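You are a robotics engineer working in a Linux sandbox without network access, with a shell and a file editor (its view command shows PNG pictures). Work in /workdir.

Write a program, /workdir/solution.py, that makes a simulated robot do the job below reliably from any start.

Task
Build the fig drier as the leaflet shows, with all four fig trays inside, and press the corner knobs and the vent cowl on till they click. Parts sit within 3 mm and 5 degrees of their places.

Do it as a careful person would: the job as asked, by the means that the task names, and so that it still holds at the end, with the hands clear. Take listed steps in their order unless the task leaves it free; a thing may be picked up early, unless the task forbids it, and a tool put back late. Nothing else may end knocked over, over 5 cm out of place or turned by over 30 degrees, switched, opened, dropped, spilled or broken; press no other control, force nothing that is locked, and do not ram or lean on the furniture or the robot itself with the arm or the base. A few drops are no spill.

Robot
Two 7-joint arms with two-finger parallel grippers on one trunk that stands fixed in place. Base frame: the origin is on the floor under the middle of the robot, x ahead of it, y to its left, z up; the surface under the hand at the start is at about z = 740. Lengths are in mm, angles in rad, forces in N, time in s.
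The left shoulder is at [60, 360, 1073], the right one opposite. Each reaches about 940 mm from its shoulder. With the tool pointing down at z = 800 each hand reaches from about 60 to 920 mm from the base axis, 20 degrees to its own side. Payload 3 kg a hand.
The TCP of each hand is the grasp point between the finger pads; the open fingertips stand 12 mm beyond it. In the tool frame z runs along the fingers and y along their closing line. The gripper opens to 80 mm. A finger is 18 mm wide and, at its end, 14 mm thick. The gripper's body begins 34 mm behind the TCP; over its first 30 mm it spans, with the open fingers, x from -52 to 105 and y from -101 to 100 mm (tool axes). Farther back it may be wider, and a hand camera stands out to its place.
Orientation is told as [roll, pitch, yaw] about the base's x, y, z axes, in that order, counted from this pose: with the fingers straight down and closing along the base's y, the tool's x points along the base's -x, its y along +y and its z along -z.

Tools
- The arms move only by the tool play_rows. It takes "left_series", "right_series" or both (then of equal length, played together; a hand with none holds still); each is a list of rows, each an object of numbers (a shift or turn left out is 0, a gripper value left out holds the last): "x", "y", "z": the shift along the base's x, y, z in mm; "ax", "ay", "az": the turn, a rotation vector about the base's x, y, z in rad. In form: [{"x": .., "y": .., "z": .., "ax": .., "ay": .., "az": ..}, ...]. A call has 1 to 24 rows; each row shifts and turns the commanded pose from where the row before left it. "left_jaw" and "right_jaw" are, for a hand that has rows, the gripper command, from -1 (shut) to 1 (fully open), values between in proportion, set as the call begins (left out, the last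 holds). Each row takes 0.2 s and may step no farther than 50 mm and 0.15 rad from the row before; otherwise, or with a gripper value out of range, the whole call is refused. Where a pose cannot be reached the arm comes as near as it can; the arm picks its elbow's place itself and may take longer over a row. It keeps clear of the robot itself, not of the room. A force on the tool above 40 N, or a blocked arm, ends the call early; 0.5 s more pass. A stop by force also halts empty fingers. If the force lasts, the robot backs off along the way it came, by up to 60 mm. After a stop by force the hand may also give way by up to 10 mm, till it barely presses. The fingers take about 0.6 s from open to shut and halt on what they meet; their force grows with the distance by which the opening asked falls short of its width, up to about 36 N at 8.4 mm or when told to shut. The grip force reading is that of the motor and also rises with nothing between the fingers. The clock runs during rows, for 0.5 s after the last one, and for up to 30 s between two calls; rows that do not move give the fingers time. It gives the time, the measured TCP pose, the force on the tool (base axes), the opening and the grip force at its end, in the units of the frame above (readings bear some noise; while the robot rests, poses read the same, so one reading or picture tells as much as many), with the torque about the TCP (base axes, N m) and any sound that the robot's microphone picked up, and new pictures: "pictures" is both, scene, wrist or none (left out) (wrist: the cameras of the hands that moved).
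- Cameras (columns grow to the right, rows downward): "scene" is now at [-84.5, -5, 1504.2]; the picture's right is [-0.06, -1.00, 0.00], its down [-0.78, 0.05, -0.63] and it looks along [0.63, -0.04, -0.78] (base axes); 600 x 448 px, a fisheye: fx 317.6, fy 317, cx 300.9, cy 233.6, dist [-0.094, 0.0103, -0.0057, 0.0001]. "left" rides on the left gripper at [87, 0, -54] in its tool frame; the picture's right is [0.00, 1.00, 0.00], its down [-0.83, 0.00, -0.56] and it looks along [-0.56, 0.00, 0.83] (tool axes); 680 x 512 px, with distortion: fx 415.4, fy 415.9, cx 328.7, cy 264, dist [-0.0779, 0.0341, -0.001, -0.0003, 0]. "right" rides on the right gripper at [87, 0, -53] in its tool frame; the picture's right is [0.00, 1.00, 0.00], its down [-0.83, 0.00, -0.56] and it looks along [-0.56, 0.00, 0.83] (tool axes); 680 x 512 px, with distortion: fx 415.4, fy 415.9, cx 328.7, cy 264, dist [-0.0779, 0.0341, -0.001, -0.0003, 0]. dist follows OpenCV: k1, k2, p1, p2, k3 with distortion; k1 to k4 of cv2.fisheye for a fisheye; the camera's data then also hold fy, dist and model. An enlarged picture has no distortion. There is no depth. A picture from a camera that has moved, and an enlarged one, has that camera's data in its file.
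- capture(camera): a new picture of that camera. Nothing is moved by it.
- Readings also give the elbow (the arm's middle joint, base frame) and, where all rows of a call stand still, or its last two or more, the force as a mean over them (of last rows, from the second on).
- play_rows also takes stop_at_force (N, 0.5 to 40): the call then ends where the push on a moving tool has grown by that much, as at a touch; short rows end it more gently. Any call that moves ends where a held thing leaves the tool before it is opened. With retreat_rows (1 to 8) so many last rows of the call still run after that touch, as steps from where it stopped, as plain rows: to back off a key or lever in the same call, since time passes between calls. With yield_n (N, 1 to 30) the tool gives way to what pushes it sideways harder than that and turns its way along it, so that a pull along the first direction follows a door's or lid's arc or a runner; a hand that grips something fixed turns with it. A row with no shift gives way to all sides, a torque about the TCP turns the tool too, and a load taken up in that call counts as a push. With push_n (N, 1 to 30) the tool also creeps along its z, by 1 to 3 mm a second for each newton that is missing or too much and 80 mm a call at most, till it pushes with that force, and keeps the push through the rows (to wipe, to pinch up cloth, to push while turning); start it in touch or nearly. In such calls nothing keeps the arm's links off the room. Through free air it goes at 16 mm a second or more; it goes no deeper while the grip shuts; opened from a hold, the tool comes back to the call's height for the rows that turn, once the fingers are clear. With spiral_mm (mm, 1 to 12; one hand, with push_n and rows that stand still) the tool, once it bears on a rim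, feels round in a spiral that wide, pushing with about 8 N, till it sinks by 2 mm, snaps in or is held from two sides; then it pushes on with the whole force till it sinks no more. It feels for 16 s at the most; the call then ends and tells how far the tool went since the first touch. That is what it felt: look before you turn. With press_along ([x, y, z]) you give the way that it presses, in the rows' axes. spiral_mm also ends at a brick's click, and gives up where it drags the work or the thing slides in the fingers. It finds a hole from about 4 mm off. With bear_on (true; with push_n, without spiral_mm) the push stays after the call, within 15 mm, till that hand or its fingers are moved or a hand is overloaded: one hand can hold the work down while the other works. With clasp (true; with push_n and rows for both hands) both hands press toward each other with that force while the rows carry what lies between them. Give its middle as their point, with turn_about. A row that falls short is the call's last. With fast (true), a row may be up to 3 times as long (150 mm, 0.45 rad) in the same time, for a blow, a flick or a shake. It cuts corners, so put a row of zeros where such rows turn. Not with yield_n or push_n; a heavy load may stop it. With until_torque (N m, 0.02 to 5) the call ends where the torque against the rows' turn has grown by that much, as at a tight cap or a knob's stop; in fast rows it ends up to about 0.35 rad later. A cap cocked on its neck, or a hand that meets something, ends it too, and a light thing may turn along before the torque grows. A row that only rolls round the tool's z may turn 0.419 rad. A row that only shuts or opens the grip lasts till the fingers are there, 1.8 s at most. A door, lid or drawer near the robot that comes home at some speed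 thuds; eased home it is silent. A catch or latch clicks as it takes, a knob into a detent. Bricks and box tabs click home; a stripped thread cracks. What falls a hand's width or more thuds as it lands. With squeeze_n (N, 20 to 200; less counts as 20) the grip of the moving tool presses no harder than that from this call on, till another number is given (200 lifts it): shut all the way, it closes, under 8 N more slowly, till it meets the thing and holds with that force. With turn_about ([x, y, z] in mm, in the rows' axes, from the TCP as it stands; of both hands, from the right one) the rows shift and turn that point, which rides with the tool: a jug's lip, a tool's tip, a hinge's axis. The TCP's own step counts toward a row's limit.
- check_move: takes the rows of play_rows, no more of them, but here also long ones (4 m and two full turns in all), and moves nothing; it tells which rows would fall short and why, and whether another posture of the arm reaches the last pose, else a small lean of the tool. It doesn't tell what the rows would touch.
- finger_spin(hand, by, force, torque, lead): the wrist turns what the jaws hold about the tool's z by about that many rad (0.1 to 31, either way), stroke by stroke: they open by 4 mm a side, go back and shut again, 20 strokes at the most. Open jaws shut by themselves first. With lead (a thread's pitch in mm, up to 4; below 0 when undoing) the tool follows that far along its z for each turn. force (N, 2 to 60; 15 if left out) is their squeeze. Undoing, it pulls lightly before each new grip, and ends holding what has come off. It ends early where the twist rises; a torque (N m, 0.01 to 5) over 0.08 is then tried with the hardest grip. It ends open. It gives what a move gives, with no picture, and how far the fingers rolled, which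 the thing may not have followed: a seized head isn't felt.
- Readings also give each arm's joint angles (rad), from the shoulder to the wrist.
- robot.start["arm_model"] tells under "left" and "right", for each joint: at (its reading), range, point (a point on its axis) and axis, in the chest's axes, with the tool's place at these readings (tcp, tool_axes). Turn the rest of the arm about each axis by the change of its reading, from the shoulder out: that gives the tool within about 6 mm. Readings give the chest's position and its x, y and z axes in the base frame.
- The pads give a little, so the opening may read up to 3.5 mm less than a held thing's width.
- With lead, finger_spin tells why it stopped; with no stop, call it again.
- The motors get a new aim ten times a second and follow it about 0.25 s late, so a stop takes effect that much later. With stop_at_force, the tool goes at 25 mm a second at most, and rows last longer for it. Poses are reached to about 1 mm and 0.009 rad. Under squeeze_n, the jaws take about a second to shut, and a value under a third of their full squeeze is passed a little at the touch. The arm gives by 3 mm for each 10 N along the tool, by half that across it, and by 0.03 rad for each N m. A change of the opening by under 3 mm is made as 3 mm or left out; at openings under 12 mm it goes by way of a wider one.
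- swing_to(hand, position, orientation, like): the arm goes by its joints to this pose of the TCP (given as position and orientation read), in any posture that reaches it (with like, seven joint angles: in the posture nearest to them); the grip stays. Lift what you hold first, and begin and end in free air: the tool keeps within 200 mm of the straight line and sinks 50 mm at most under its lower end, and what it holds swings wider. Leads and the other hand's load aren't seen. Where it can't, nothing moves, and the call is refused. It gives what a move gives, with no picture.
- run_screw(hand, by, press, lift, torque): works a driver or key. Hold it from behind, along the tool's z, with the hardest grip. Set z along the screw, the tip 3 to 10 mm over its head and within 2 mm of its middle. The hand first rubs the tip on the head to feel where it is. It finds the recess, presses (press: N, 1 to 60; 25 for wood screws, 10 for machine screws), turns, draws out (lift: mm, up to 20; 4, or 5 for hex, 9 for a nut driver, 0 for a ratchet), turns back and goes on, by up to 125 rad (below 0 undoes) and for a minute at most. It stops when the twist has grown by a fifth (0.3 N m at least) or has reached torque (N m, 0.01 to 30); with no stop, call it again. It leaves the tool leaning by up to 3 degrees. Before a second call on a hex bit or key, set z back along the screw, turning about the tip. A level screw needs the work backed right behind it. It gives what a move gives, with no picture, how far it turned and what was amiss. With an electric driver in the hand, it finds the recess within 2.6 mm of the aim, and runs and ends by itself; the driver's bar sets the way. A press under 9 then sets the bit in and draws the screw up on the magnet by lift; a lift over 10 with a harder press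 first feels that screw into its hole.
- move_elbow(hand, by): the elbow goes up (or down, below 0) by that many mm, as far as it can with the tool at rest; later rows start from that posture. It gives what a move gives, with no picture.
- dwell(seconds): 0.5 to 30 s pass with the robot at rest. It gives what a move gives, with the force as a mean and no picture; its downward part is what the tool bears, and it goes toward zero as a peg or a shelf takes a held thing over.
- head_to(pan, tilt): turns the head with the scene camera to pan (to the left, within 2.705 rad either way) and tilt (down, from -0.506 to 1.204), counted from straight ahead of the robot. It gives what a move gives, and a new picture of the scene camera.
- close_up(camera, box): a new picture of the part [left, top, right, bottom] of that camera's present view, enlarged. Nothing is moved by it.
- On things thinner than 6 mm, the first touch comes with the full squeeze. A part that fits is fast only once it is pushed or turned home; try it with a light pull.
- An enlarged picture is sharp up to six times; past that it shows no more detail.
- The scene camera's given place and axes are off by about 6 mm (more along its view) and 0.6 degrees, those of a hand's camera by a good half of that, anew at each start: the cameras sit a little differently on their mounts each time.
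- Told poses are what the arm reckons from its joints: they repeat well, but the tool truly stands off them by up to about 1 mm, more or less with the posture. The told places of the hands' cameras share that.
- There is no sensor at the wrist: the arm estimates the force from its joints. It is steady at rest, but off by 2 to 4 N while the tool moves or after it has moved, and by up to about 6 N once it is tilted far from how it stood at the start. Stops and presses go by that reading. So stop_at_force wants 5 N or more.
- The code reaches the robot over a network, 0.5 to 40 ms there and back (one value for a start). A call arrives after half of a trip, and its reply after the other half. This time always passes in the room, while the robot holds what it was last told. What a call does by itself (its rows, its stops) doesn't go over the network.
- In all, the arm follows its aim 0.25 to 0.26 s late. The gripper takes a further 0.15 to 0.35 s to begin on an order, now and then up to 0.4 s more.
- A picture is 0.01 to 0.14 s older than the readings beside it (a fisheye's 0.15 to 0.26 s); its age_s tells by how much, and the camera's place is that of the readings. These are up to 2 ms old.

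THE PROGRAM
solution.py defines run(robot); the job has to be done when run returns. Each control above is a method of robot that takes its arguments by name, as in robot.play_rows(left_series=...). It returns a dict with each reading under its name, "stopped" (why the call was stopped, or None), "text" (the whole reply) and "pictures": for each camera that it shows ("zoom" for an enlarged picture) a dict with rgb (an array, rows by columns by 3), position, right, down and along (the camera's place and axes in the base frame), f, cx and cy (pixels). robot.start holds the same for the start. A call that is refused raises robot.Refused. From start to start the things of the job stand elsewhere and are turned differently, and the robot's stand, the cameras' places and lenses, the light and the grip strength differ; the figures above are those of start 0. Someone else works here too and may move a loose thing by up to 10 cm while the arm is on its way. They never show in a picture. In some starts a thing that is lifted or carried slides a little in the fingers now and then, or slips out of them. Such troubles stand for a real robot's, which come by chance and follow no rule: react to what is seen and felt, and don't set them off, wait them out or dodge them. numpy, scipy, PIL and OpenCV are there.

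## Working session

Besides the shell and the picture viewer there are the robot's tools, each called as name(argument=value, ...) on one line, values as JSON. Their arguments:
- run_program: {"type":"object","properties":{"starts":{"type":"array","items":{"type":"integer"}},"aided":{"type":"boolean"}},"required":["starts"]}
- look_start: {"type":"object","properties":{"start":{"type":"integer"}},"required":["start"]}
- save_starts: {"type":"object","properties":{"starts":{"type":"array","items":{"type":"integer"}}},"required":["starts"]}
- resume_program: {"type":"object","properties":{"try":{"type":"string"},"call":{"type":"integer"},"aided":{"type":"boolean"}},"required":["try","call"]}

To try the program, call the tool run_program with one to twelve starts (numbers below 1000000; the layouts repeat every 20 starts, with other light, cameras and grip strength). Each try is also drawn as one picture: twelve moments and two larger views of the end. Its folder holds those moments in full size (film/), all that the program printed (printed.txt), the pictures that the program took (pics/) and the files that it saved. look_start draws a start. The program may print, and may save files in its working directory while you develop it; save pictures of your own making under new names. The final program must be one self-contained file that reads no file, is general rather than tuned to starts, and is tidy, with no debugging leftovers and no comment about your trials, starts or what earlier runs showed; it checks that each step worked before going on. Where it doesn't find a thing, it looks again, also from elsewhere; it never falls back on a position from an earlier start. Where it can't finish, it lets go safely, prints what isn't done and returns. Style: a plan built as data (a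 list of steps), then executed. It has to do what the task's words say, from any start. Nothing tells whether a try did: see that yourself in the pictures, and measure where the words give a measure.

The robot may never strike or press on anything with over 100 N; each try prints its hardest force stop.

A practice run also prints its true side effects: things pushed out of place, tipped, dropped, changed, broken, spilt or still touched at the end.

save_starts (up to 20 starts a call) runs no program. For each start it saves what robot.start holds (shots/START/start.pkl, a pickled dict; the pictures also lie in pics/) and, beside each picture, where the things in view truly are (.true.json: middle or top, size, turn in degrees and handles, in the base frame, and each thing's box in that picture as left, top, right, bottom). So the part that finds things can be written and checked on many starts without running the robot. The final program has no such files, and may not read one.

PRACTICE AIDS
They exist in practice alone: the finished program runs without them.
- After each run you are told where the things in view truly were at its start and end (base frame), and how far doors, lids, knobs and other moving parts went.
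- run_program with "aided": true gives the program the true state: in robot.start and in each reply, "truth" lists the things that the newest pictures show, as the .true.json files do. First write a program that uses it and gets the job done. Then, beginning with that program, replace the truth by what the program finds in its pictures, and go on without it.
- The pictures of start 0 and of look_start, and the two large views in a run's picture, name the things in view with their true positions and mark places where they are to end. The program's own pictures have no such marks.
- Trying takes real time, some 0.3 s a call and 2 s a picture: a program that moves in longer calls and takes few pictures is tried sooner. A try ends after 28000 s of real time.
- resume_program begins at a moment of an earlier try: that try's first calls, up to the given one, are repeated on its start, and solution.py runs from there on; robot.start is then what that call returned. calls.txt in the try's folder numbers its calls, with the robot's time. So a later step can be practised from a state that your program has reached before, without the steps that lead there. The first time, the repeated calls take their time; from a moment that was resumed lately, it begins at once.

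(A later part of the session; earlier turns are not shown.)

```bash
cd /workdir && cat dev/trace.py | head -170; cat src/40_finding.py
```

```text
# ======================= development tracer (never part of the final program)
import pickle, os, sys, traceback, time as _time
np.set_printoptions(precision=2, suppress=True, linewidth=200)
_L = open('log.txt', 'w')
_S = dict(calls=0, pics=0, truth={}, last=None, builder=None)
def log(*a):
    print(_S['calls'], *a, file=_L); _L.flush()
def six(T):
    s = step_of(T); return np.r_[s[:3], np.degrees(s[3:])]
def who(n=2, k=2):
    f = sys._getframe(n); out = []
    while f and len(out) < k:
        if f.f_code.co_name not in ('play', 'move', 'call', '<lambda>', 'wrapped_', '<listcomp>', 'fit', '_fit', '<genexpr>', 'go', 'lift'): out.append(f.f_code.co_name)
        f = f.f_back
    return '<'.join(out)
class Spy:
    def __init__(s, r): s.r = r; s.start = r.start; s.Refused = r.Refused
    def __getattr__(s, name):
        def call(**k):
            if _S['calls'] >= LIMIT: raise SystemError('limit')
            r = getattr(s.r, name)(**k); _S['calls'] += 1
            if r.get('truth'): _S['last'] = r['truth']
            if name != 'play_rows' and r.get('heard'): log(name, 'HEARD', r['heard'])
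            if name in ('move_elbow', 'swing_to'): log(name, k['hand'][0], f"t{r['clock']}", r[k['hand'] + '_position'], r[k['hand'] + '_elbow'], r[k['hand'] + '_joint angles'], r['stopped'] or '')
            if name == 'check_move' and 'fall short' in r['text']: log('check', list(k)[0][0], r['text'][:400].replace('\n', ' | '))
            if name == 'close_up': _S.setdefault('shots', []).append({k: v for k, v in r['pictures']['zoom'].items() if k != 'rgb'})
            if name == 'play_rows':
                h = 'left' if 'left_series' in k else 'right'; rows = k[h + '_series']
                d = np.array([sum(q.get(c, 0) for q in rows) for c in 'xyz'])
                extra = [l for l in r['text'].split('\n') if l.split(':')[0] not in r] + ([('HEARD', r['heard'])] if r.get('heard') else [])
                log(who(), h[0], f"t{r['clock']}", len(rows), np.round(d, 1), '->', r[h + '_position'], r[h + '_orientation'], 'F', r[h + '_wrist_force'], 'w', r[h + '_width'], ('STOP ' + ('touch ' + r['stopped'][11:17] if 'as much as was asked' in r['stopped'] else r['stopped'][:200])) if r['stopped'] else '', extra or '')
            return r
        return call
def draw(sights, poses, tag):
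    ims = {}
    for (view, shape, blockers), pose in zip(sights, poses):
        im = ims.setdefault(id(view), np.ascontiguousarray(np.asarray(view.picture['rgb'], np.uint8)[..., ::-1])); t = Trace(view, shape, pose, blockers, 0.6)
        for p, a in zip(t.pixels, t.agreement()): cv2.circle(im, tuple(np.round(p * 8).astype(int)), 7, (0, 255, 0) if a > .3 else (255, 0, 255), -1, cv2.LINE_AA, 3)
    for i, im in enumerate(ims.values()): cv2.imwrite(f"o{_S['calls']:04d}_{tag}{i}.jpg", im[::-1, ::-1] if im.shape[1] == 680 else im, [cv2.IMWRITE_JPEG_QUALITY, 85])
_adjust, _fit0 = adjust, fit
def name_of(shape): return next((k for k, v in globals().items() if v is shape and k.isupper()), 'DRIER')
def near_truth(shape, pose):
    n = {'BASE': 'drier base', 'DRIER': 'drier base', 'ROOF': 'drier roof', 'TRAY': 'fig tray', 'KNOB': 'corner knob', 'COWL': 'vent cowl', 'FRAME': 'side frame', 'SCREEN': 'fly screen'}.get(name_of(shape))
    T = [t for t in _S['last'] or [] if t['name'] == n]
    if not T: return ''
    c = moved(pose, (6.5, 0, 0)) if n == 'side frame' else pose[:3, 3]
    t = min(T, key=lambda t: np.linalg.norm(c - (*t['centre'][:2], t['foot_top_z'][0])))
    return f"true {t['centre'][:2]} z{t['foot_top_z'][0]} yaw{t['yaw']} tilt{t['tilt']}"
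def _fit(views, shape, guess, spread, blockers=(), reaches=COARSE, starts=(None,)):
    pose, q = _fit0(views, shape, guess, spread, blockers, reaches, starts)
    w = who(1, 2)
    if _S.get('fits') is not None: _S['fits'].append((pose, q))
    elif 'enter' not in w and 'locate' not in w and 'scan' not in w:
        log('  fit', w, name_of(shape), f'q={q:.2f}', fmt(six(pose)), 'd', fmt(six(inverse(guess) @ pose)), near_truth(shape, pose))
        if len(views) == 1 and 'calibrate' not in w: draw([(views[0], shape, blockers)], [pose], name_of(shape))
    return pose, q
fmt = lambda v: '[' + ' '.join(f'{x:.1f}' for x in v) + ']'
def report(w, sights, place, u, tr, n=1):
    k = 1 if len(sights) > 1 else 0; P = place(u); U = u.reshape(-1, 6) * [1, 1, 1, 57.3, 57.3, 57.3]
    log('  adj', w, name_of(sights[k][1]), f'n{n} q', ' '.join(f'{agreement_of([t]):.2f}' for t in tr), *map(fmt, U[:2]), 'at', fmt(six(P[k])), *(['rel', fmt(six(inverse(P[0]) @ P[1]))] if k else []), near_truth(sights[k][1], P[k]))
    draw(sights, P, 'm_' + name_of(sights[k][1]))
def adjust_(sights, place, spread, reaches=COARSE, start=None):
    u, tr = _adjust(sights, place, spread, reaches, start)
    w = sys._getframe(1).f_code.co_name
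    if w == 'attempt':
        P = place(u); _S.setdefault('attempts', []).append((sights, lambda u, P=P: P, u, tr))
    elif w not in ('fit', '<listcomp>'): report(who(2, 1), sights, place, u, tr)
    return u, tr
fit, adjust = _fit, adjust_
_KINDS = {k.name: k for k in (*LARGE, *SMALL, FRAMES, SCREENS)}
_GRIPS = {id(g): (k.name, i) for k in _KINDS.values() for i, g in enumerate(k.grips)}
import io
class Pk(pickle.Pickler):
    def persistent_id(s, x):
        if isinstance(x, Kind): return ('kind', x.name)
        if isinstance(x, Grip) and id(x) in _GRIPS: return ('grip', *_GRIPS[id(x)])
        if isinstance(x, Spy): return ('robot',)
        if isinstance(x, View): return ('view', {**x.picture, 'rgb': None})
        if isinstance(x, dict) and 'pictures' in x: return ('reply', {k: v for k, v in x.items() if k != 'pictures'})
        if isinstance(x, type) and x.__name__ in ('Part', 'Arm', 'Builder', 'Grip'): return ('cls', x.__name__)
class Un(pickle.Unpickler):
    def persistent_load(s, p):
        if p[0] == 'kind': return _KINDS[p[1]]
        if p[0] == 'grip': return _KINDS[p[1]].grips[p[2]]
        if p[0] == 'robot': return s.robot
        if p[0] == 'view': return View({**p[1], 'rgb': np.zeros((512, 680, 3), np.uint8)})
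        return p[1] if p[0] == 'reply' else globals()[p[1]]
def frozen(x):
    f = io.BytesIO(); Pk(f).dump(x); return f.getvalue()
def thawed(data, robot=None):
    u = Un(io.BytesIO(data)); u.robot = robot; return u.load()
def dump(b, number, name=None): open(name or f'state{number:02d}.pkl', 'wb').write(frozen((b, number, _S['calls'])))
_measure = Scout.measure
def measure(self, arm, part):
    st = dict(state=frozen((self, arm, part)), calls=_S['calls']); _S['shots'] = st['shots'] = []
    _S['attempts'] = A = []; out = None; w = who(2, 1)
    try:
        out = _measure(self, arm, part); return out
    finally:
        if A:
            key = (lambda a: -agreement_of(a[3][1::2])) if out is None else (lambda a: np.abs(inverse(a[1](0)[0]) @ a[1](0)[1] - out).sum())
            report(w, *min(A, key=key), n=len(A))
        st['truth'] = _S['last']; pickle.dump(st, open('measures.pkl', 'ab')); _S['shots'] = []
Scout.measure = measure
def pack(views): return [dict(pic={**v.picture, 'rgb': cv2.imencode('.png', np.asarray(v.picture['rgb'], np.uint8))[1]}, err=inverse(v.told) @ v.pose, hands=[(s.boxes, p) for s, p in v.hands]) for v in views]
def unpack(L): return [View({**d['pic'], 'rgb': cv2.imdecode(d['pic']['rgb'], 1)}, d['err'], [(Shape(meshes=s), p) for s, p in d['hands']]) for d in L]
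_around, _inspect, _recover = Scout.views_around, Scout.inspect, Scout.recover
def views_around(self, point, radius):
    c = _S['calls']; views = _S['views'] = _around(self, point, radius); f = sys._getframe(1)
    pickle.dump(dict(state=frozen((self, f.f_locals['part'])), views=pack(views), point=point, guess=f.f_locals.get('guess'), truth=_S['last']), open(f"{'hunt' if radius > 250 else 'insp'}{_S['calls']:04d}.pkl", 'wb'))
    log('  views', f.f_code.co_name, len(views), 'from call', c, fmt(point)); return views
def inspect(self, part, guesses):
    _S['fits'] = F = []; t = _time.time(); ok = _inspect(self, part, guesses); _S['fits'] = None
    F.sort(key=lambda r: -r[1]); k = part.kind
    log('!!! inspect', k.name, ok, 'q', fmt([100 * r[1] for r in F[:4]]), 'mid', fmt(moved(F[0][0], k.middle)), 'tilt %.0f' % np.degrees(tilt_of(part.pose if ok else F[0][0])), near_truth(k.shape, at(*moved(F[0][0], k.middle))), f'{_time.time() - t:.0f}s')
    draw([(v, k.shape, self.blockers(part, F[0][0])) for v in _S['views']], [F[0][0]] * 9, 'insp')
    return ok
def recover(self, part):
    dump(self, _S['step'], f"lost{_S['calls']:04d}.pkl"); _recover(self, part); dump(self, _S['step'], f"found{_S['calls']:04d}.pkl")
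Scout.views_around, Scout.inspect, Scout.recover = views_around, inspect, recover
_examine, _look = Scout.examine_load, Arm.look
def look(self, points):
    v = _look(self, points); _S['looked'] = (_S.get('looked', []) + [v])[-2:]; return v
def examine_load(self, arm):
    st = frozen((self, arm.load)); g = arm.held(); k = arm.load.kind; _S['fits'] = F = []
    try: _examine(self, arm)
    finally:
        _S['fits'] = None
        pickle.dump(dict(state=st, views=pack(_S['looked']), truth=_S['last']), open(f"exam{_S['calls']:04d}.pkl", 'wb'))
        log('  examine', k.name, fmt([100 * r[1] for r in F]), 'd', fmt(six(inverse(g) @ arm.held())), 'mid', fmt(moved(arm.held(), k.middle)), near_truth(k.shape, at(*moved(arm.held(), k.middle))))
        draw([(v, k.shape, ()) for v in _S['looked']], [arm.held()] * 2, 'exam')
Scout.examine_load, Arm.look = examine_load, look
_close, _play = Handler.close_on, Arm.play
def close_on(self, arm, part, grip):
    log('  grip', arm.name, part.kind.name, _GRIPS.get(id(grip), (0, 'rough'))[1], 'pinch' * grip.pinch, 'tilt %.2f' % tilt_of(part.pose @ grip.pose))
    first = not part.stray and sys._getframe(1).f_code.co_name == 'pick' and not getattr(part, 'tried', 0); part.tried = 1; _close(self, arm, part, grip)
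    if DROPS and first and _S['rng'].random() < DROPS.get(part.kind.name.split()[1], 0) and _S.setdefault('drops', 0) < DROPS['most']:
        _S['drop'] = int(_S['rng'].integers(*DROPS['rows']))
def play(self, rows, **options):
    n = _S.get('drop')
    if n is None or not self.load: _S['drop'] = n if self.mate.load else None; return _play(self, rows, **options)
    if n >= len(rows) or options: _S['drop'] = max(0, n - len(rows)); return _play(self, rows, **options)
    _S['drop'] = None; _S['drops'] += 1
    if n: _play(self, rows[:n])
    log('!!! harness opens the jaws', self.load.kind.name, fmt(self.held()[:3, 3]))
    self.read(self.robot.play_rows(**{self.name + '_series': rows[n:n + 2], self.name + '_jaw': (self.grip.width + 12) / 40 - 1}))
    self.read(self.robot.dwell(seconds=1.0)); self.load.lost = True
    raise Setback(f"the {self.let_go().kind.name} was dropped by the harness")
Handler.close_on, Arm.play = close_on, play
def restore(robot, path):
    b, number, _S['calls'] = thawed(open(path, 'rb').read(), robot); return b, number
_locate = Scout.locate
def locate(self, arm, holder):
    old = holder.pose; _S['fits'] = F = []
    try: _locate(self, arm, holder)
    finally: _S['fits'] = None; log('  locate', holder.kind.name, fmt([100 * r[1] for r in F]), fmt(six(holder.pose)), 'd', fmt(six(inverse(old) @ holder.pose)))
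Scout.locate = locate
_print = print
def print(*a, **k):
    _print(*a, **k)
    if 'file' not in k: log('!!!', *a)
def run(robot):
    robot = Spy(robot); t0 = _time.time()
    _S['rng'] = np.random.default_rng(int(np.asarray(robot.start['pictures']['left']['rgb']).sum() if 'left' in robot.start.get('pictures', {}) else 0) + SEED)
    builder, first = restore(robot, RESUME) if RESUME else (Builder(robot), 0)
    try:
        for number, step in list(enumerate(PLAN))[first:]:
            _S['step'] = number; dump(builder, number); log('=====', number, step[0], f'{_time.time() - t0:.0f}s')
# ---------------------------------------------------------------- finding parts by their colours


def ramp(value, low, high):
    return np.clip((value - low) / (high - low), 0, 1).astype(np.float32)


def chroma(image, floor):
    """Red over green, green over blue and the brightness, as logarithms."""
    logs = np.log(image + floor)
    return np.dstack([logs[..., 0] - logs[..., 1], logs[..., 1] - logs[..., 2], logs[..., 1]])


def disc(size):
    return cv2.getStructuringElement(cv2.MORPH_ELLIPSE, (size, size))


def tones(image):
    """For each pixel, how much it has each of the parts' colours, judged against the table's grey."""
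    sample = image[::4, ::4].reshape(-1, 3)
    sample = sample[sample[:, 1] > 0.37 * np.percentile(sample[:, 1], 95)]
    casts, grey = chroma(sample, 6.0)[0, :, :2], np.full(3, 150.0)
    for width in (0.3, 0.15, 0.1):
        near = (np.abs(casts - chroma(grey, 6.0)[0, 0, :2]) < width).all(1)
        if near.sum() > 50:
            grey = np.median(sample[near], 0)
    red, yellow, light = np.moveaxis(chroma(image / grey, 0.08), 2, 0)
    warm = ramp(red + 0.25 * yellow, 0.1, 0.22) * ramp(red, 0.02, 0.1) * ramp(light, -1.8, -1.3)
    maps = {"red": ramp(red, 0.33, 0.48), "warm": warm, "green": ramp(-red, 0.1, 0.22),
            "wood": warm * ramp(-red, -0.6, -0.45), "brown": ramp(red, 0.12, 0.22) * ramp(-light, 0.05, 0.25),
            "dark": ramp(-light, 0.2, 0.7) * (1 - warm), "light": ramp(light, -0.4, -0.1) * (1 - warm),
            "table": ramp(light, -0.6, -0.3) * ramp(-light, -0.32, -0.18) * (1 - warm)}
    rims = ramp(cv2.morphologyEx(np.float32(light), cv2.MORPH_GRADIENT, disc(5)), 0.08, 0.16)
    filled = cv2.morphologyEx(np.maximum(rims, 1 - maps["table"]), cv2.MORPH_CLOSE, disc(35))
    maps["metal"] = cv2.morphologyEx(filled * (1 - warm), cv2.MORPH_OPEN, disc(13))  # it may mirror the table's grey
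    return {**maps, **{"not " + name: 1 - value for name, value in maps.items()}}


def spread_out(z, *points):
    return [(x, y, z) for point in points for x, y in set(both(*point))]


# Colours that a part shows, and where. The first entry holds however the part is turned.
# Round parts have their x toward the camera.
BASE_MARKS = [("dark", circle(36, 18, 6)), ("wood", spread_out(18, (70, 0), (0, 62), (100, 0), (0, 82))),
              ("dark", spread_out(18, (54, 46))), ("wood", spread_out(18, (102, 50), (60, 84), (102, 84))),
              ("not wood", spread_out(18, (56, 25), (25, 48)))]
ROOF_MARKS = [("red", circle(55, 8, 6)), ("red", spread_out(8, (94, 77), (94, 30), (40, 77))),
              ("not red", circle(15, 24, 6)), ("not red", spread_out(8, (114, 50), (60, 97)))]
TRAY_MARKS = [("red", circle(6, 15, 4)), ("red", spread_out(15, (42, 0), (42, 34))),
              ("not red", spread_out(15, (0, 34), (21, 17), (21, 40))),
              ("red", spread_out(15, (36, 34), (48, 34), (42, 28), (42, 40)))]
RACK_MARKS = [("not light", circle(12, 100, 4)), ("green", spread_out(144, (25, 0))),
              ("green", spread_out(144, (25, 40), (25, 72))), ("wood", spread_out(163, (80, 0), (80, 40), (80, 74))),
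              ("green", [point for z in (40, 80, 120) for point in spread_out(z, (25, 75))]),
              ("not light", spread_out(18, (100, 84), (50, 84), (0, 84)))]
KNOB_MARKS = [("brown", [(0, 0, 10)]), ("brown", [(0, 7, 10), (0, -7, 10), (8, 0, 6), (-3, 0, 17)]),
              ("not warm", [(0, 18, 10), (0, -18, 10), (22, 0, 0), (-20, 0, 20)]),
              ("not warm", [(14, 15, 2), (14, -15, 2), (-14, 15, 18), (-14, -15, 18)]),
              ("table", circle(34, 8))]
COWL_MARKS = [("dark", [(17, y, 15) for y in (-8, -4, 0, 4, 8)]), ("light", circle(12, 30, 6)),
              ("table", [(0, 32, 10), (0, -32, 10), (30, 0, 0), (20, 24, 0), (20, -24, 0), (-32, 0, 26)]),
              ("not dark", [(17, y, 15) for y in (-34, -28, 28, 34)]), ("not warm", circle(26, 12))]
LEAST_LIKENESS = 0.15


def likeness(views, marks, spots):
    """How well the views show these marks at each spot (x, y, z, yaw); unseen marks count half."""
    score = np.ones(len(spots))
    for tone, points in marks:
        alive = np.flatnonzero(score > 0.1)
        x, y, z = np.array(points, float).T
        cos, sin = np.cos(spots[alive, 3:]), np.sin(spots[alive, 3:])
        places = spots[alive, None, :3] + np.dstack([cos * x - sin * y, sin * x + cos * y, z + 0 * cos])
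        total, seen = np.full(places.shape[:2], 0.005), np.full(places.shape[:2], 0.01)
        for view in views:
            pixels = view.pixels(places)
            inside = view.inside(pixels)
            total[inside] += view.tones[tone][tuple(pixels[inside].round().astype(int).T[::-1])]
            seen += inside
        score[alive] *= (total / seen).mean(1)
    return score * (score > 0.1)


def search(views, kind, low, high, z, cell=3.0):
    """Poses between two corners at which the views show a kind's colours, each with its score."""
    x, y = (grid.ravel() for grid in np.mgrid[low[0]:high[0]:cell, low[1]:high[1]:cell])
    eye = views[0].pose[:3, 3]
    spots = np.c_[x, y, z + 0 * x, np.arctan2(eye[1] - y, eye[0] - x)]
    spots = spots[np.any([view.inside(view.pixels(spots[:, :3])) for view in views], axis=0)]
    spots = spots[likeness(views, kind.marks[:1], spots) > 0.4]
    if not kind.round:
        spots = np.c_[np.repeat(spots[:, :3], 36, 0), np.tile(turns(36) / 2, len(spots))]
    score = np.concatenate([likeness(views, kind.marks, some) for some in np.array_split(spots, 1 + len(spots) // 50000)])
    found = []
    while len(found) < 12 and score.max(initial=0) > LEAST_LIKENESS:
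        best = spots[score.argmax()]
        offsets = np.c_[spots[:, :3] - best[:3], wrapped(spots[:, 3] - best[3], math.pi)]
        distance = np.linalg.norm(offsets[:, :2], axis=1)
        weight = np.maximum(score - 0.8 * score.max(), 0) * (distance < 15) * (np.abs(offsets[:, 3]) < 0.3)
        found.append((at(*(best + weight @ offsets / weight.sum())), float(score.max())))
        score = score * (distance > kind.spacing)
    return found


# ---------------------------------------------------------------- finding a fallen part, however it lies

CELL = 4.0


def line(start, end, count):
    return list(np.linspace(start, end, count))


def ball(radius, z):
    ways = np.array([way for way in itertools.product((-1, 0, 1), repeat=3) if any(way)])
    return list(radius * ways / np.linalg.norm(ways, axis=1, keepdims=True) + (0, 0, z))


# Colours that fill a part's body, and where.
FRAME_CORE = [("wood", line((2, 68, -8), (2, 68, 152), 12) + line((2, -68, -8), (2, -68, 152), 12)
               + line((0, -48, 135), (0, 48, 135), 7)
               + [point for top in RUNNER_TOPS for point in line((9, -44, top - 2), (9, 44, top - 2), 5)]),
              ("not wood", [(2, y, z) for y in (100, -100) for z in (20, 70, 120)] + [(2, 0, -15), (2, 0, 160)])]
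SCREEN_CORE = [("green", [point for y in (70.5, -70.5) for point in line((0, y, 6), (0, y, 134), 10)]
                + [point for z in (6.5, 133.5) for point in line((0, -57, z), (0, 57, z), 9)])]
TRAY_CORE = [("wood", spread_out(10, (66.5, 0), (66.5, 28), (66.5, 57), (0, 57), (22, 57), (44, 57))),
             ("red", [(x, y, 13) for x, y in FIGS])]
KNOB_CORE = [("brown", ball(6, 10)), ("not brown", ball(24, 10))]
COWL_CORE = [("metal", ball(9, 19)), ("not metal", ball(36, 19))]


def evidence(views, blockers, names, low, high):
    """For each of these colours, a grid between two corners of how well all the views show it in each cell."""
    grid = np.mgrid[tuple(map(slice, low, high, [CELL] * 3))].astype(np.float32)
    points = grid.reshape(3, -1).T
    sums, seen = {name: np.zeros(len(points)) for name in names}, np.zeros(len(points))
    for view in views:
        columns, rows = np.mgrid[1:view.size[0]:3, 1:view.size[1]:3]
        rays = np.c_[(np.c_[columns.ravel(), rows.ravel()] - view.centre) / view.focal, np.ones(rows.size)]
        known = view.depth(blockers, moved(view.pose, rays), 1.0).reshape(rows.shape)
        pixels = view.pixels(points)
        shown = np.flatnonzero(view.inside(pixels))
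        column, row = pixels[shown].round().astype(int).T
        behind = known[column // 3, row // 3] - moved(inverse(view.pose), points[shown])[:, 2]
        for name, total in sums.items():
            value = view.tones[name][row, column] * np.where(np.isfinite(behind), 0.6, 1.0)
            total[shown] += (behind > 0) * np.log((value + 0.1) / 0.5)
        seen[shown] += behind > 0
    return {name: ((0.5 * np.exp(total / len(views)) - 0.1) * np.minimum(seen / 2, 1)).reshape(grid.shape[1:])
            for name, total in sums.items()}


class Hunt:
    """Looks between two corners for poses in which a kind's body fills what has its colours in all the views."""

    def __init__(self, views, blockers, kind, low, high):
        self.kind, self.low, self.random = kind, low, np.random.default_rng(0)
        self.grids = evidence(views, blockers, {name.removeprefix("not ") for name, _ in kind.core}, low, high)
        for grid in self.grids.values():
            grid *= self.is_borne(grid.shape, blockers)

    def is_borne(self, counts, blockers):
        """For each cell, whether it is near enough to the table or to a known part for the body to rest on that."""
        tops, size = np.ones(counts[:2]), np.linalg.norm(np.ptp(self.kind.shape.bounds, axis=0)) / CELL
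        for shape, pose in blockers:
            cells = np.clip((moved(pose, shape.skin) - self.low) / CELL, 0, np.subtract(counts, 1)).astype(int)
            np.maximum.at(tops, (cells[:, 0], cells[:, 1]), cells[:, 2])
        return np.arange(counts[2]) < ndimage.maximum_filter(tops, round(size))[..., None] + size

    def jolted(self, poses, shift, turn):
        steps = self.random.normal(size=(2, len(poses), 3))
        poses = poses.copy()
        poses[:, :3, 3] += shift * steps[0]
        poses[:, :3, :3] = Rotation.from_rotvec(turn * steps[1] * (not self.kind.round)).as_matrix() @ poses[:, :3, :3]
        return poses

    def seeds(self, count=40000):
        """Poses of the body's middle, turned at random, that have one of its points in a likely cell."""
        name, points = self.kind.core[0]
        grid, choice = self.grids[name], self.random.choice
        poses = choice([at(yaw=yaw) @ flip for yaw in turns(24) for flip in self.kind.flips], count)
        poses = self.jolted(poses, 0.0, self.random.uniform(0, 1, (count, 1)) ** 2)
        weights = grid.ravel() ** 4 + 1e-9
        cells = np.transpose(np.unravel_index(choice(grid.size, count, p=weights / weights.sum()), grid.shape))
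        offsets = poses[:, :3, :3] @ (choice(points, count) - self.kind.middle)[..., None]
        poses[:, :3, 3] = self.low + CELL * cells - offsets[..., 0]
        return poses

    def merits(self, grids, poses):
        product = 1.0
        for name, points in self.kind.core:
            places = poses[:, :3, :3] @ (points - self.kind.middle).T + poses[:, :3, 3:] - self.low[:, None]
            values = ndimage.map_coordinates(grids[name.removeprefix("not ")], places.swapaxes(0, 1) / CELL, order=1)
            product = product * (1 - values if name.startswith("not ") else values).mean(1)
        return product

    def climb(self, poses, blur, most):
        """Improves the best few poses, in different places, step by step."""
        grids = {name: ndimage.gaussian_filter(grid, blur) for name, grid in self.grids.items()}
        merits = self.merits(grids, poses)
        order = np.argsort(-merits)
        keep = order[np.sort(np.unique(poses[order, :3, 3] // (4 * CELL), axis=0, return_index=True)[1])[:most]]
        poses, merits = poses[keep], merits[keep]
        for size in np.geomspace(5 * blur, blur, 60):
            trials = self.jolted(poses, size, size / 80)
            gains = self.merits(grids, trials) - merits
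            poses, merits = np.where(gains[:, None, None] > 0, trials, poses), merits + np.maximum(gains, 0)
        return poses, merits

    def guesses(self, count):
        """The likeliest poses, each in another place."""
        poses = self.seeds()
        for blur, most in ((1.5, 800), (1.0, 200), (0.5, 60)):
            poses, merits = self.climb(poses, blur, most)
        for _ in range(count):
            if merits.max() > LEAST_LIKENESS:
                best = poses[merits.argmax()]
                merits = merits * (np.linalg.norm(poses[:, :3, 3] - best[:3, 3], axis=1) > 30)
                yield best @ at(*-self.kind.middle)
```

```bash
cd /workdir && cat dev/kin.py | head -120; grep -n "missed" src/*.py
```

```text
# kinematic test bed: the real planner on a mock robot. usage: kin.py first last [drop rate] [v]
exec(open('/workdir/dev/map.py').read().split("\nif __name__")[0])
import collections,traceback
W=type('W',(),{})()
def inside(shape,pose,points,margin):
    p=moved(inverse(pose),points); lo,hi=shape.bounds
    p=p[((p>lo-margin)&(p<hi+margin)).all(1)]
    if not len(p): return False
    return any(((p>a-margin)&(p<c+margin)).all(1).any() for a,c in shape.boxes) or any(((np.hypot(p[:,0]-x,p[:,1]-y)<r+margin)&(p[:,2]>z0-margin)&(p[:,2]<z1+margin)).any() for x,y,z0,z1,r in shape.rods)
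def hull(kind,pose): return cv2.convexHull(np.float32(moved(pose,kind.shape.skin)[:,:2]))[:,0]
def fits(b,part,pose,gap):
    h=hull(part.kind,pose)
    if h[:,0].min()<511 or h[:,0].max()>(975 if part.kind is BASES else 940) or abs(h[:,1]-W.c).max()>640: return False
    for o in b.parts:
        if o is part or o.holder or apart(o.pose,pose)>450 or o in (b.left.load,b.right.load): continue
        g=hull(o.kind,W.true.get(o,o.pose))
        if cv2.intersectConvexConvex(h,g)[0]>0 or max(max(cv2.pointPolygonTest(g,tuple(map(float,p)),True) for p in h),max(cv2.pointPolygonTest(h,tuple(map(float,p)),True) for p in g))>-gap: return False
    return True
def rest(kind,rng,tilt=None):
    if kind is KNOBS: t=rng.choice([0,QUARTER,QUARTER,math.pi,2.45]) if tilt is None else 0 if tilt<.7 else QUARTER if tilt<2.2 else math.pi
    elif kind is COWLS: t=rng.choice([0,1.2,1.2,2.7]) if tilt is None else 0 if tilt<.55 else 1.2 if tilt<2 else 2.7
    elif kind is FRAMES: t=rng.choice([-QUARTER,QUARTER])
    elif kind is SCREENS: t=QUARTER
    else: t=0
    p=at(yaw=rng.uniform(-3.14,3.14))@pitched(t)@at(*-kind.middle)
    return raised(p,740-kind.shape.lowest(p))
def drop(b,part,where,tilt=None,spread=25):
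    for i in range(3000):
        pose=at(*(where[:2]+W.rng.normal(size=2)*(spread+i/15)))@rest(part.kind,W.rng,tilt)
        if fits(b,part,pose,1): break
    W.true[part]=pose; note(f"drop {part.kind.name} {moved(pose,part.kind.middle).round()[:2]} tilt {tilt_of(pose):.1f}")
def note(t): W.log.append(t); W.verbose and print('   ',t)
def stack(n=4):
    f=sys._getframe(2); out=[]
    while f and len(out)<n:
        if f.f_code.co_name not in ('play','move','go','lift'): out.append(f.f_code.co_name)
        f=f.f_back
    return '<'.join(out)
def play(self,rows,**o):
    b=W.b; W.calls+=1
    for row in rows:
        s=np.array([row.get(k,0.) for k in ('x','y','z','ax','ay','az')])
        assert np.linalg.norm(s[:3])<=50 and np.linalg.norm(s[3:])<=.15,('row',s)
        p=self.pose.copy(); p[:3,:3]=Rotation.from_rotvec(s[3:]).as_matrix()@p[:3,:3]; p[:3,3]+=s[:3]; self.pose=p
        if 'stop_at_force' not in o and s.any():
            skin=moved(p,self.body().skin[::2]); load=moved(self.held(),self.load.kind.shape.skin) if self.load else None
            if skin[:,2].min()<739 or load is not None and load[:,2].min()<738: W.hits.add(f"table {stack()}")
            if inside(self.mate.body(),self.mate.pose,skin,0): W.hits.add(f"mate {stack()}")
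            for q in b.standing():
                if apart(q.pose,p)<380 and not q.lost:
                    if inside(q.kind.shape,q.pose,skin,-2.) and 'press_on' not in stack(1): W.hits.add(f"hand-{q.kind.name} {stack()}")
                    if load is not None and 'draw_base' not in stack() and inside(q.kind.shape,q.pose,load,-2.) and not (q.kind in (RACKS,BASES) and self.load.kind in (FRAMES,SCREENS) and any(w in stack(2) for w in('pick','put_down'))): W.hits.add(f"{self.load.kind.name}-{q.kind.name} {stack()}")
            if self.load and W.countdown is not None:
                W.countdown-=1
                if W.countdown<0:
                    W.countdown=None; part=self.load; part.lost=True; self.let_go(); drop(b,part,moved(part.pose,part.kind.middle))
                    raise Setback('slip')
    if self.name+'_jaw' in o: self.opening=max((o[self.name+'_jaw']+1)*40,W.width if 'close_on' in stack(2) else 0)
Arm.play=play; Arm.raise_elbow=Arm.untwist=lambda s:None
def press(self,force): self.clicked=True; return 3.
Arm.press=press
_close=Handler.close_on
def close_on(self,arm,part,grip):
    W.width=grip.width; first=not part.stray; _close(self,arm,part,grip)
    W.verbose and print('    grip',arm.name,part.kind.name,'rough' if grip.rough is not None else part.kind.grips.index(grip),arm.pose[:3,3].round(),'%.2f'%tilt_of(arm.pose),stack(3))
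    W.grips+=1
    W.countdown=int(W.rng.integers(2,30)) if first and 'draw_base' not in stack(1) and W.rng.random()<W.rate else None
Handler.close_on=close_on
_put=Handler.put_down
def put_down(self,arm,pose):
    part=arm.load; _put(self,arm,pose)
    if part.lost:
        if part.kind.round and part.kind.grips and arm.grip.rough is not None: W.true[part]=pose
        else: drop(self,part,moved(pose,part.kind.middle),tilt_of(pose),4)
    else: part.pose=pose
Handler.put_down=put_down
def visit(self,arm,part,yaw=0.):
    if part.holder: self.travel(arm,self.overhead(arm,arm.looking_at(moved(part.holder.pose,90*UP),400,yaw))); return True
    self.travel(arm,self.overhead(arm,at(*part.pose[:3,3],yaw)@at(x=-60)))
    if part is W.moved:
        W.moved=None
        for i in range(200):
            a=W.rng.uniform(0,6.3); pose=at(*W.rng.uniform(50,100)*np.array([math.cos(a),math.sin(a)]))@part.pose@at(yaw=W.rng.normal()*.1)
            if fits(self,part,pose,8) and pose[0,3]<870: part.pose=pose; note(f"moved {part.kind.name} {pose[:2,3].round()}"); break
    return True
def measure(self,arm,part):
    if part is arm.load: part.pose=arm.held()
    return inverse(self.base.pose)@part.pose
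def recover(self,part):
    part.pose=W.true.pop(part); part.holder,part.lost,part.stray,part.doubts=None,False,True,0; self.park()
Scout.visit,Scout.measure,Scout.recover=visit,measure,recover
Scout.sight=lambda *a:True; Scout.sight_load=Scout.locate=lambda *a:None
def make(s):
    rng=W.rng; W.true={}
    if s<20:
        b=full(s); W.c=b.all_of(RACKS)[0].pose[1,3]+255
        if s==12: b.parts.append(Part(KNOBS,at(855,-142,740)))
    else:
        b=full(0); W.c=c=rng.choice([-50,0,50,100]); rack=Part(RACKS,at(835,c-255,740,QUARTER))
        b.parts=[rack]+[Part(k,rack.pose@t,rack,t) for k,T in ((FRAMES,FRAMES_IN_RACK),(SCREENS,SCREENS_IN_RACK)) for t in T]
    U=rng.uniform; c=W.c
    G={BASES:lambda:at(U(650,865) if rng.random()<.4 else U(750,815),c+rng.normal()*15,740,rng.choice([0,QUARTER])+rng.normal()*.07),
       ROOFS:lambda:at(U(616,650),c+U(-285,-199),740,QUARTER+rng.normal()*.07),
       TRAYS:lambda:at(U(586,877),c+(U(190,510) if rng.random()<.9 else U(-30,190)),740,QUARTER+rng.normal()*.45),
       COWLS:lambda:at(U(564,891),c+U(-524,-384),740),
       KNOBS:lambda:at(U(522,900),c+(U(-596,-330) if rng.random()<.7 else U(-330,40)),740)}
    for kind,g in G.items():
        n=0
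        while len(b.all_of(kind))<kind.count:
            p=Part(kind,g()); n+=1
            if n>3000: return make(s)
            if kind is BASES and p.pose[1,1]<p.pose[0,1]: p.pose=p.pose@at(yaw=math.pi)
            if fits(b,p,p.pose,3 if kind.round else 10): b.parts.append(p)
    P=b.obstacles(); b.known_area=np.array([[517,max(c-635,-720)],[min(P[:,0].max(),940),min(c+635,720)]])
    for arm in b.arms: arm.pose=arm.rest
    b.robot.Refused=type('R',(Exception,),{})
    return b
def trial(s,rate=0.,verbose=False):
    W.rng=np.random.default_rng(s); W.log=[]; W.hits=set(); W.verbose=verbose; W.countdown=None; W.rate=rate; W.calls=W.grips=0; W.width=0
    W.b=b=make(s); loose=[p for p in b.parts if p.kind.marks and p.kind is not RACKS]
src/75_handler.py:49:        missed = sum((misfit_of(hold.hand, pose) < (10, 0.5)).all() for pose in self.misses)
src/75_handler.py:52:        return hold.arm.strain(hold.hand) + hold.grip.cost + 150 * missed + 5 * (max(behind, 0.0) + unsteady)
src/75_handler.py:106:                trouble = f"the fingers missed the {part.kind.name}"
```

```bash
cd /workdir && cat src/60_arm.py src/70_bench.py
```

```text
# ---------------------------------------------------------------- an arm with its hand and camera

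HAND_TO_WRIST, WRIST_OFFSET, ARM_LENGTH = 210.0, 88.0, 719.0
ROLL_MIDDLE, ROLL_RANGE, MOST_TILT = 0.785, 2.65, 1.2
LEAST_TURN = 0.006  # the arm follows neither smaller turns nor shifts of less than a whole millimetre
MOST_ROWS = 24
PLAIN_POSTURE = [0.0, 0.0, 0.0, 2.3, 0.0, 1.0]


class Setback(Exception):
    """Something did not work out; the step may be tried again."""


def row_of(step):
    return dict(zip(("x", "y", "z", "ax", "ay", "az"), map(float, step)))


def rows_through(poses):
    return [row_of([*(after - before)[:3, 3], *step_of(after @ inverse(before))[3:]])
            for before, after in zip(poses, poses[1:])]


class Arm:
    def __init__(self, robot, name, side):
        self.robot, self.name, self.side = robot, name, side
        self.shoulder = np.array([60.0, 360.0 * side, 1073.0])
        self.rest = at(330, 620 * side, 1050)
        self.read(robot.start)
        self.lens = View(robot.start["pictures"][name])
        self.mount = inverse(self.pose) @ self.lens.told
        self.mount_error = self.posture_error = IDENTITY
        self.load = self.grip = self.lie = None  # the held part, the grip on it and its pose in the hand
        self.tries = 0                           # at seating it from that grip
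        self.mate = None
        self.clicked = False

    def read(self, reply):
        self.reply = reply
        self.pose = at(*reply[self.name + "_position"])
        self.pose[:3, :3] = Rotation.from_euler("xyz", reply[self.name + "_orientation"]).as_matrix()
        self.opening = reply[self.name + "_width"]
        self.force = np.array(reply[self.name + "_wrist_force"])

    # What the arm can reach

    def wrist(self, pose):
        flange = moved(pose, (0, 0, HAND_TO_WRIST))
        outward = flange - self.shoulder
        return flange - WRIST_OFFSET * unit(outward - pose[:3, 2] * (outward @ pose[:3, 2]))

    def forearm_gap(self, pose, points):
        """How far the nearest of the points is from the forearm, which bulges to the left at the wrist."""
        wrist = self.wrist(pose)
        along = unit(self.shoulder - wrist)
        gaps = []
        for aside, length, radius in ((0, 380, 58), (78, 60, 52)):
            offsets = points - wrist - aside * unit(np.cross(along, pose[:3, 2]))
            gaps.append(np.linalg.norm(offsets - np.clip(offsets @ along, 0, length)[:, None] * along, axis=1) - radius)
        return float(np.min(gaps, initial=np.inf))

    def slack(self, pose):
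        """How much farther the arm could stretch."""
        return ARM_LENGTH - float(np.linalg.norm(self.wrist(pose) - self.shoulder))

    def easy_yaw(self, pose):
        """The yaw at which the last joint is in the middle of its range."""
        x, y = pose[:2, 3] - self.shoulder[:2]
        return math.atan2(y, x) - self.side * ROLL_MIDDLE

    def roll(self, pose):
        return wrapped(yaw_of(pose) - self.easy_yaw(pose))

    def strain(self, pose):
        """How awkward a pose is: best the hand is upright, faces away from the shoulder and has reach to spare."""
        return 8 * abs(self.roll(pose) - self.side * ROLL_MIDDLE) + 60 * tilt_of(pose) - min(self.slack(pose), 25)

    def reaches(self, pose, spare=6.0):
        tilt, (x, y) = tilt_of(pose), unit(pose[:2, 3] - self.shoulder[:2])
        most_roll = ROLL_RANGE - 0.15 * tilt - 0.5 * abs(x * pose[1, 2] - y * pose[0, 2])
        return tilt < MOST_TILT and abs(self.roll(pose)) < most_roll and self.slack(pose) > spare

    def within_reach(self, pose):
        for _ in range(3):
            pose = at(*(max(0.0, 3.0 - self.slack(pose)) * unit(self.shoulder[:2] - pose[:2, 3]))) @ pose
        return pose

    # Moving

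    def way(self, start, goal, stride, turn=0.14):
        """Evenly spaced poses after start up to goal, turning the way that the last joint allows."""
        ends = []
        for pose in (start, goal):
            yaw = self.easy_yaw(pose) + self.roll(pose)
            ends.append(np.r_[step_of(pose @ at(yaw=-yaw)), yaw])
        change = ends[1] - ends[0]
        count = math.ceil(max(np.linalg.norm(change[:3]) / stride, (np.linalg.norm(change[3:6]) + abs(change[6])) / turn, 1))
        return [self.within_reach(motion(step) @ at(yaw=step[6])) for step in np.linspace(*ends, count + 1)[1:]]

    def play(self, rows, **options):
        """Plays the rows; returns why they were stopped, if they were."""
        self.posture_error = IDENTITY
        for first in range(0, len(rows), MOST_ROWS):
            self.read(self.robot.play_rows(**{self.name + "_series": rows[first:first + MOST_ROWS]}, **options))
            self.clicked |= any(sound in str(self.reply.get("heard")) for sound in ("snap", "click"))
            for arm in (self, self.mate):
                arm.check_load(self.reply)
            if self.reply["stopped"]:
                return self.reply["stopped"]
        return None

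    def check_load(self, reply):
        if self.load and (reply[self.name + "_width"] < min(self.grip.width - 4, 15)
                          or f"({self.name} hand): the held thing left" in str(reply["stopped"])):
            self.read(reply)
            self.load.lost = True
            raise Setback(f"the {self.let_go().kind.name} slipped out of the fingers")

    def move(self, *goals, start=None, stride=40.0, **options):
        """Goes through the goals, or, given a start, makes the steps that would lead from there through them."""
        poses = [self.pose if start is None else start]
        for goal in goals:
            poses += self.way(poses[-1], goal, stride)
        return self.play(rows_through(poses), **options)

    def go(self, *goals, stride=40.0):
        """A move through free air."""
        stopped = self.move(*goals, stride=stride)
        if stopped:
            raise Setback(f"the {self.name} arm was {stopped}")

    def lift(self, height, stride=10.0):
        self.go(raised(self.pose, height), stride=stride)

    def feel(self, shift, force=7.0, stride=3.0):
        """A slow shift that ends at a touch; returns whether it did."""
        return bool(self.move(at(*shift) @ self.pose, stride=stride, stop_at_force=force))

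    def press(self, force):
        """Presses down step by step, up to this force or a click; returns by how much the aim was lowered."""
        self.clicked, rest, travel = False, self.force[2], 0.0
        while not self.clicked and self.force[2] - rest < force and travel < 1.5 * force:
            travel += 3.0
            if self.play([{"z": -1.0}] * 3):
                break
        return travel

    def settle(self, goal, point=(0.0, 0.0, 0.0)):
        """Goes to the goal and corrects the pose until a point of the hand is where the goal has it."""
        self.go(goal, stride=20.0)
        for may_turn in (True, True, False, False):
            turn = step_of(goal @ inverse(self.pose))[3:]
            turn *= may_turn * (np.abs(turn) > LEAST_TURN)
            lever = moved(motion([0, 0, 0, *turn]), self.pose[:3, :3] @ point)
            shift = np.round(0.85 * (moved(goal, point) - self.pose[:3, 3] - lever))
            if not (turn.any() or shift.any()):
                return
            self.play([row_of([*shift, *turn])])

    def raise_elbow(self):
        """Brings an elbow that has sunk to one side back up, so that the forearm comes down from above."""
        sideways = unit(np.cross(UP, self.wrist(self.pose) - self.shoulder))
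        if abs((self.reply[self.name + "_elbow"] - self.shoulder) @ sideways) > 120:
            self.read(self.robot.move_elbow(hand=self.name, by=200))

    def untwist(self):
        """Swings the arm, far from everything, back into its plain posture if its upper arm has twisted."""
        joints = list(self.reply[self.name + "_joint angles"])
        if abs(joints[2]) > 0.8:
            try:
                self.read(self.robot.swing_to(hand=self.name, position=self.reply[self.name + "_position"],
                                              orientation=self.reply[self.name + "_orientation"],
                                              like=PLAIN_POSTURE + joints[6:]))
            except self.robot.Refused:
                self.raise_elbow()

    def set_jaws(self, opening):
        if abs(opening - self.opening) > 2:
            self.play([{"x": 0.0}] * 2, **{self.name + "_jaw": opening / 40.0 - 1.0})

    def grasp(self, part, grip):
        """Shuts the fingers on a part; returns whether they have it."""
        self.set_jaws(0)
        if abs(self.opening - grip.width) < (4 if grip.rough is None else 10):
            self.load, self.grip, self.lie, self.tries = part, grip, inverse(grip.pose), 0
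            part.holder, part.doubts = None, 0
            return True
        self.set_jaws(grip.opening)
        return False

    def held(self):
        """The pose of the part in the hand."""
        return self.pose @ self.lie

    def let_go(self):
        part, self.load = self.load, None
        part.pose = self.held()
        self.set_jaws(self.grip.opening)
        return part

    def body(self):
        return hand_shape(round(self.opening))

    # Looking

    def looking_at(self, point, distance, yaw, pitch=0.0):
        """The hand's pose that has a point before its camera, well below the fingers in the picture."""
        turned = at(yaw=yaw) @ pitched(pitch)
        return at(*(point - moved(turned @ self.mount, distance * np.array([0.0, -0.17, 0.985])))) @ turned

    def look(self, points):
        """An enlarged picture of these points."""
        error = self.mount_error @ self.posture_error
        self.lens.pose = self.pose @ self.mount @ error
        picture = self.robot.close_up(camera=self.name, box=self.lens.box_around(points))["pictures"]["zoom"]
        return View(picture, error, [(Shape(meshes=self.body().boxes[:6]), self.pose), (self.mate.body(), self.mate.pose)])


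# ---------------------------------------------------------------- the table and what is on it

TABLE_Z = 740.0
AREA = np.array([[505.0, -720.0], [940.0, 720.0]])  # where parts may lie; behind it stands the leaflet
EMPTY_HEIGHT, LOAD_HEIGHT, BERTH = 220.0, 45.0, 25.0  # over the table, and from what stands on it


def around(pose, radius, height=0.0):
    return moved(upright(pose), circle(radius, 0.0, 12) + circle(radius, height, 12))


def surroundings(shape, pose, margin):
    """The corners of a box that holds the shape with a margin."""
    return moved(pose, list(itertools.product(*(shape.bounds + [[-margin], [margin]]).T)))


class Bench:
    """Knows where the parts are and moves the hands among them."""

    def __init__(self, robot):
        self.robot = robot
        self.arms = self.right, self.left = Arm(robot, "right", -1), Arm(robot, "left", 1)
        self.right.mate, self.left.mate = self.left, self.right
        self.parts = []
        self.table_z = TABLE_Z
        self.building = False

    def all_of(self, kind):
        return [part for part in self.parts if part.kind is kind]

    @property
    def base(self):
        return self.all_of(BASES)[0]

    def standing(self, *but):
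        return [part for part in self.parts if part not in (*but, self.left.load, self.right.load)]

    def nearer_arm(self, part):
        return max(self.arms, key=lambda arm: arm.slack(part.pose))

    def is_on_table(self, part):
        return part.kind.marks and abs(part.pose[2, 3] - self.table_z) < 4 and tilt_of(part.pose) < 0.06

    def assembly(self, holder):
        """The base or the rack with all that sits in it. Trays lie too loosely to be measured by."""
        members = [(part.kind.shape, part.seat) for part in self.parts if part.holder is holder]
        return Shape.joined([(holder.kind.shape, IDENTITY)] + [member for member in members if member[0] is not TRAY],
                            [member for member in members if member[0] is TRAY])

    def put_at(self, holder, pose):
        holder.pose = pose
        for part in self.parts:
            if part.holder is holder:
                part.note(pose @ part.seat)

    def obstacles(self, *but):
        return np.vstack([np.zeros((0, 3))] + [part.points() for part in self.standing(*but)])

    def is_clear(self, arm, pose, opening, points, margin=3.0):
        """Whether the hand can come down to just before a pose, and from there along its fingers into it."""
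        hand = hand_shape(opening)
        if hand.lowest(pose) < self.table_z:
            return False
        points = points[np.abs(points - pose[:3, 3]).max(1) < 450]
        return not (arm.forearm_gap(pose, points) < margin + 2 or hand.escape(backed(pose, 35), UP, points, margin)
                    or hand.escape(backed(pose, margin - 0.5), pose[:3, 2], points, margin))

    def can_go(self, *moves):
        """Whether the joints allow some (arm, pose), one after the other; if a hand leans much, the robot is asked."""
        if all(tilt_of(goal) < 0.55 for _, goal in moves):
            return True
        poses = {arm: [arm.pose] for arm in self.arms}
        for arm, goal in moves:
            way = arm.way(arm.pose, backed(goal, 80), 300.0, 0.8) + [goal]
            poses[arm] += way
            poses[arm.mate] += poses[arm.mate][-1:] * len(way)
        return "fall short" not in self.robot.check_move(**{arm.name + "_series": rows_through(poses[arm])
                                                            for arm in self.arms})["text"]

    def headroom(self, bodies, height):
        """How far some (shape, pose) have to rise to be this high over the table and over all that stands on it."""
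        points = self.obstacles()
        points = points[points[:, 2] > self.table_z + height - BERTH]
        return max(max(self.table_z + height - shape.lowest(pose), shape.escape(pose, UP, points, BERTH))
                   for shape, pose in bodies)

    def overhead(self, arm, pose):
        """The pose straight above this one in which the hand, and its load, keep clear of everything."""
        load = [(arm.load.kind.shape, pose @ arm.lie)] if arm.load else []
        return raised(pose, self.headroom([(arm.body(), pose), *load], LOAD_HEIGHT if load else EMPTY_HEIGHT))

    def cross(self, arm, goal):
        """Up, across and down to the goal. A load is carried no higher than it has to be."""
        level = min(arm.pose[2, 3], goal[2, 3])
        poses = [raised(pose, level - pose[2, 3]) for pose in (arm.pose, *arm.way(arm.pose, goal, 38.0))]
        heights = ndimage.maximum_filter1d([self.overhead(arm, pose)[2, 3] for pose in poses], 3)
        if arm.load:
            heights[[0, -1]] = np.maximum(heights[[0, -1]], (arm.pose[2, 3], goal[2, 3]))
        else:
            heights = np.maximum(heights, np.linspace(arm.pose[2, 3], goal[2, 3], len(poses)))
        heights = np.minimum(np.maximum.accumulate(heights), np.maximum.accumulate(heights[::-1])[::-1])
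        arm.go(*(raised(pose, height - level) for pose, height in zip(poses, heights)))
        arm.raise_elbow()
        if arm.pose[2, 3] > goal[2, 3] + 2:
            arm.go(goal)

    def post(self, arm):
        """The pose from which an idle hand watches the drier."""
        return arm.looking_at(moved(self.base.pose, (0, 0, 150)), 520, -1.0 * arm.side, -0.45)

    def withdraw(self, arm, place):
        if misfit_of(arm.pose, place)[0] > 40:
            self.cross(arm, place)
            arm.untwist()

    def travel(self, arm, goal):
        """Goes to the goal, the other hand having withdrawn."""
        mate = arm.mate
        watches = self.building and mate.side * (self.post(mate)[1, 3] - goal[1, 3]) > 120
        self.withdraw(mate, self.post(mate) if watches else mate.rest)
        if apart(arm.pose, goal) < 30 and misfit_of(arm.pose, goal)[1] < 0.15:
            arm.go(goal)
        else:
            self.cross(arm, goal)

    def park(self):
        for arm in sorted(self.arms, key=lambda arm: -arm.side * arm.pose[1, 3]):
            self.withdraw(arm, arm.rest)
```

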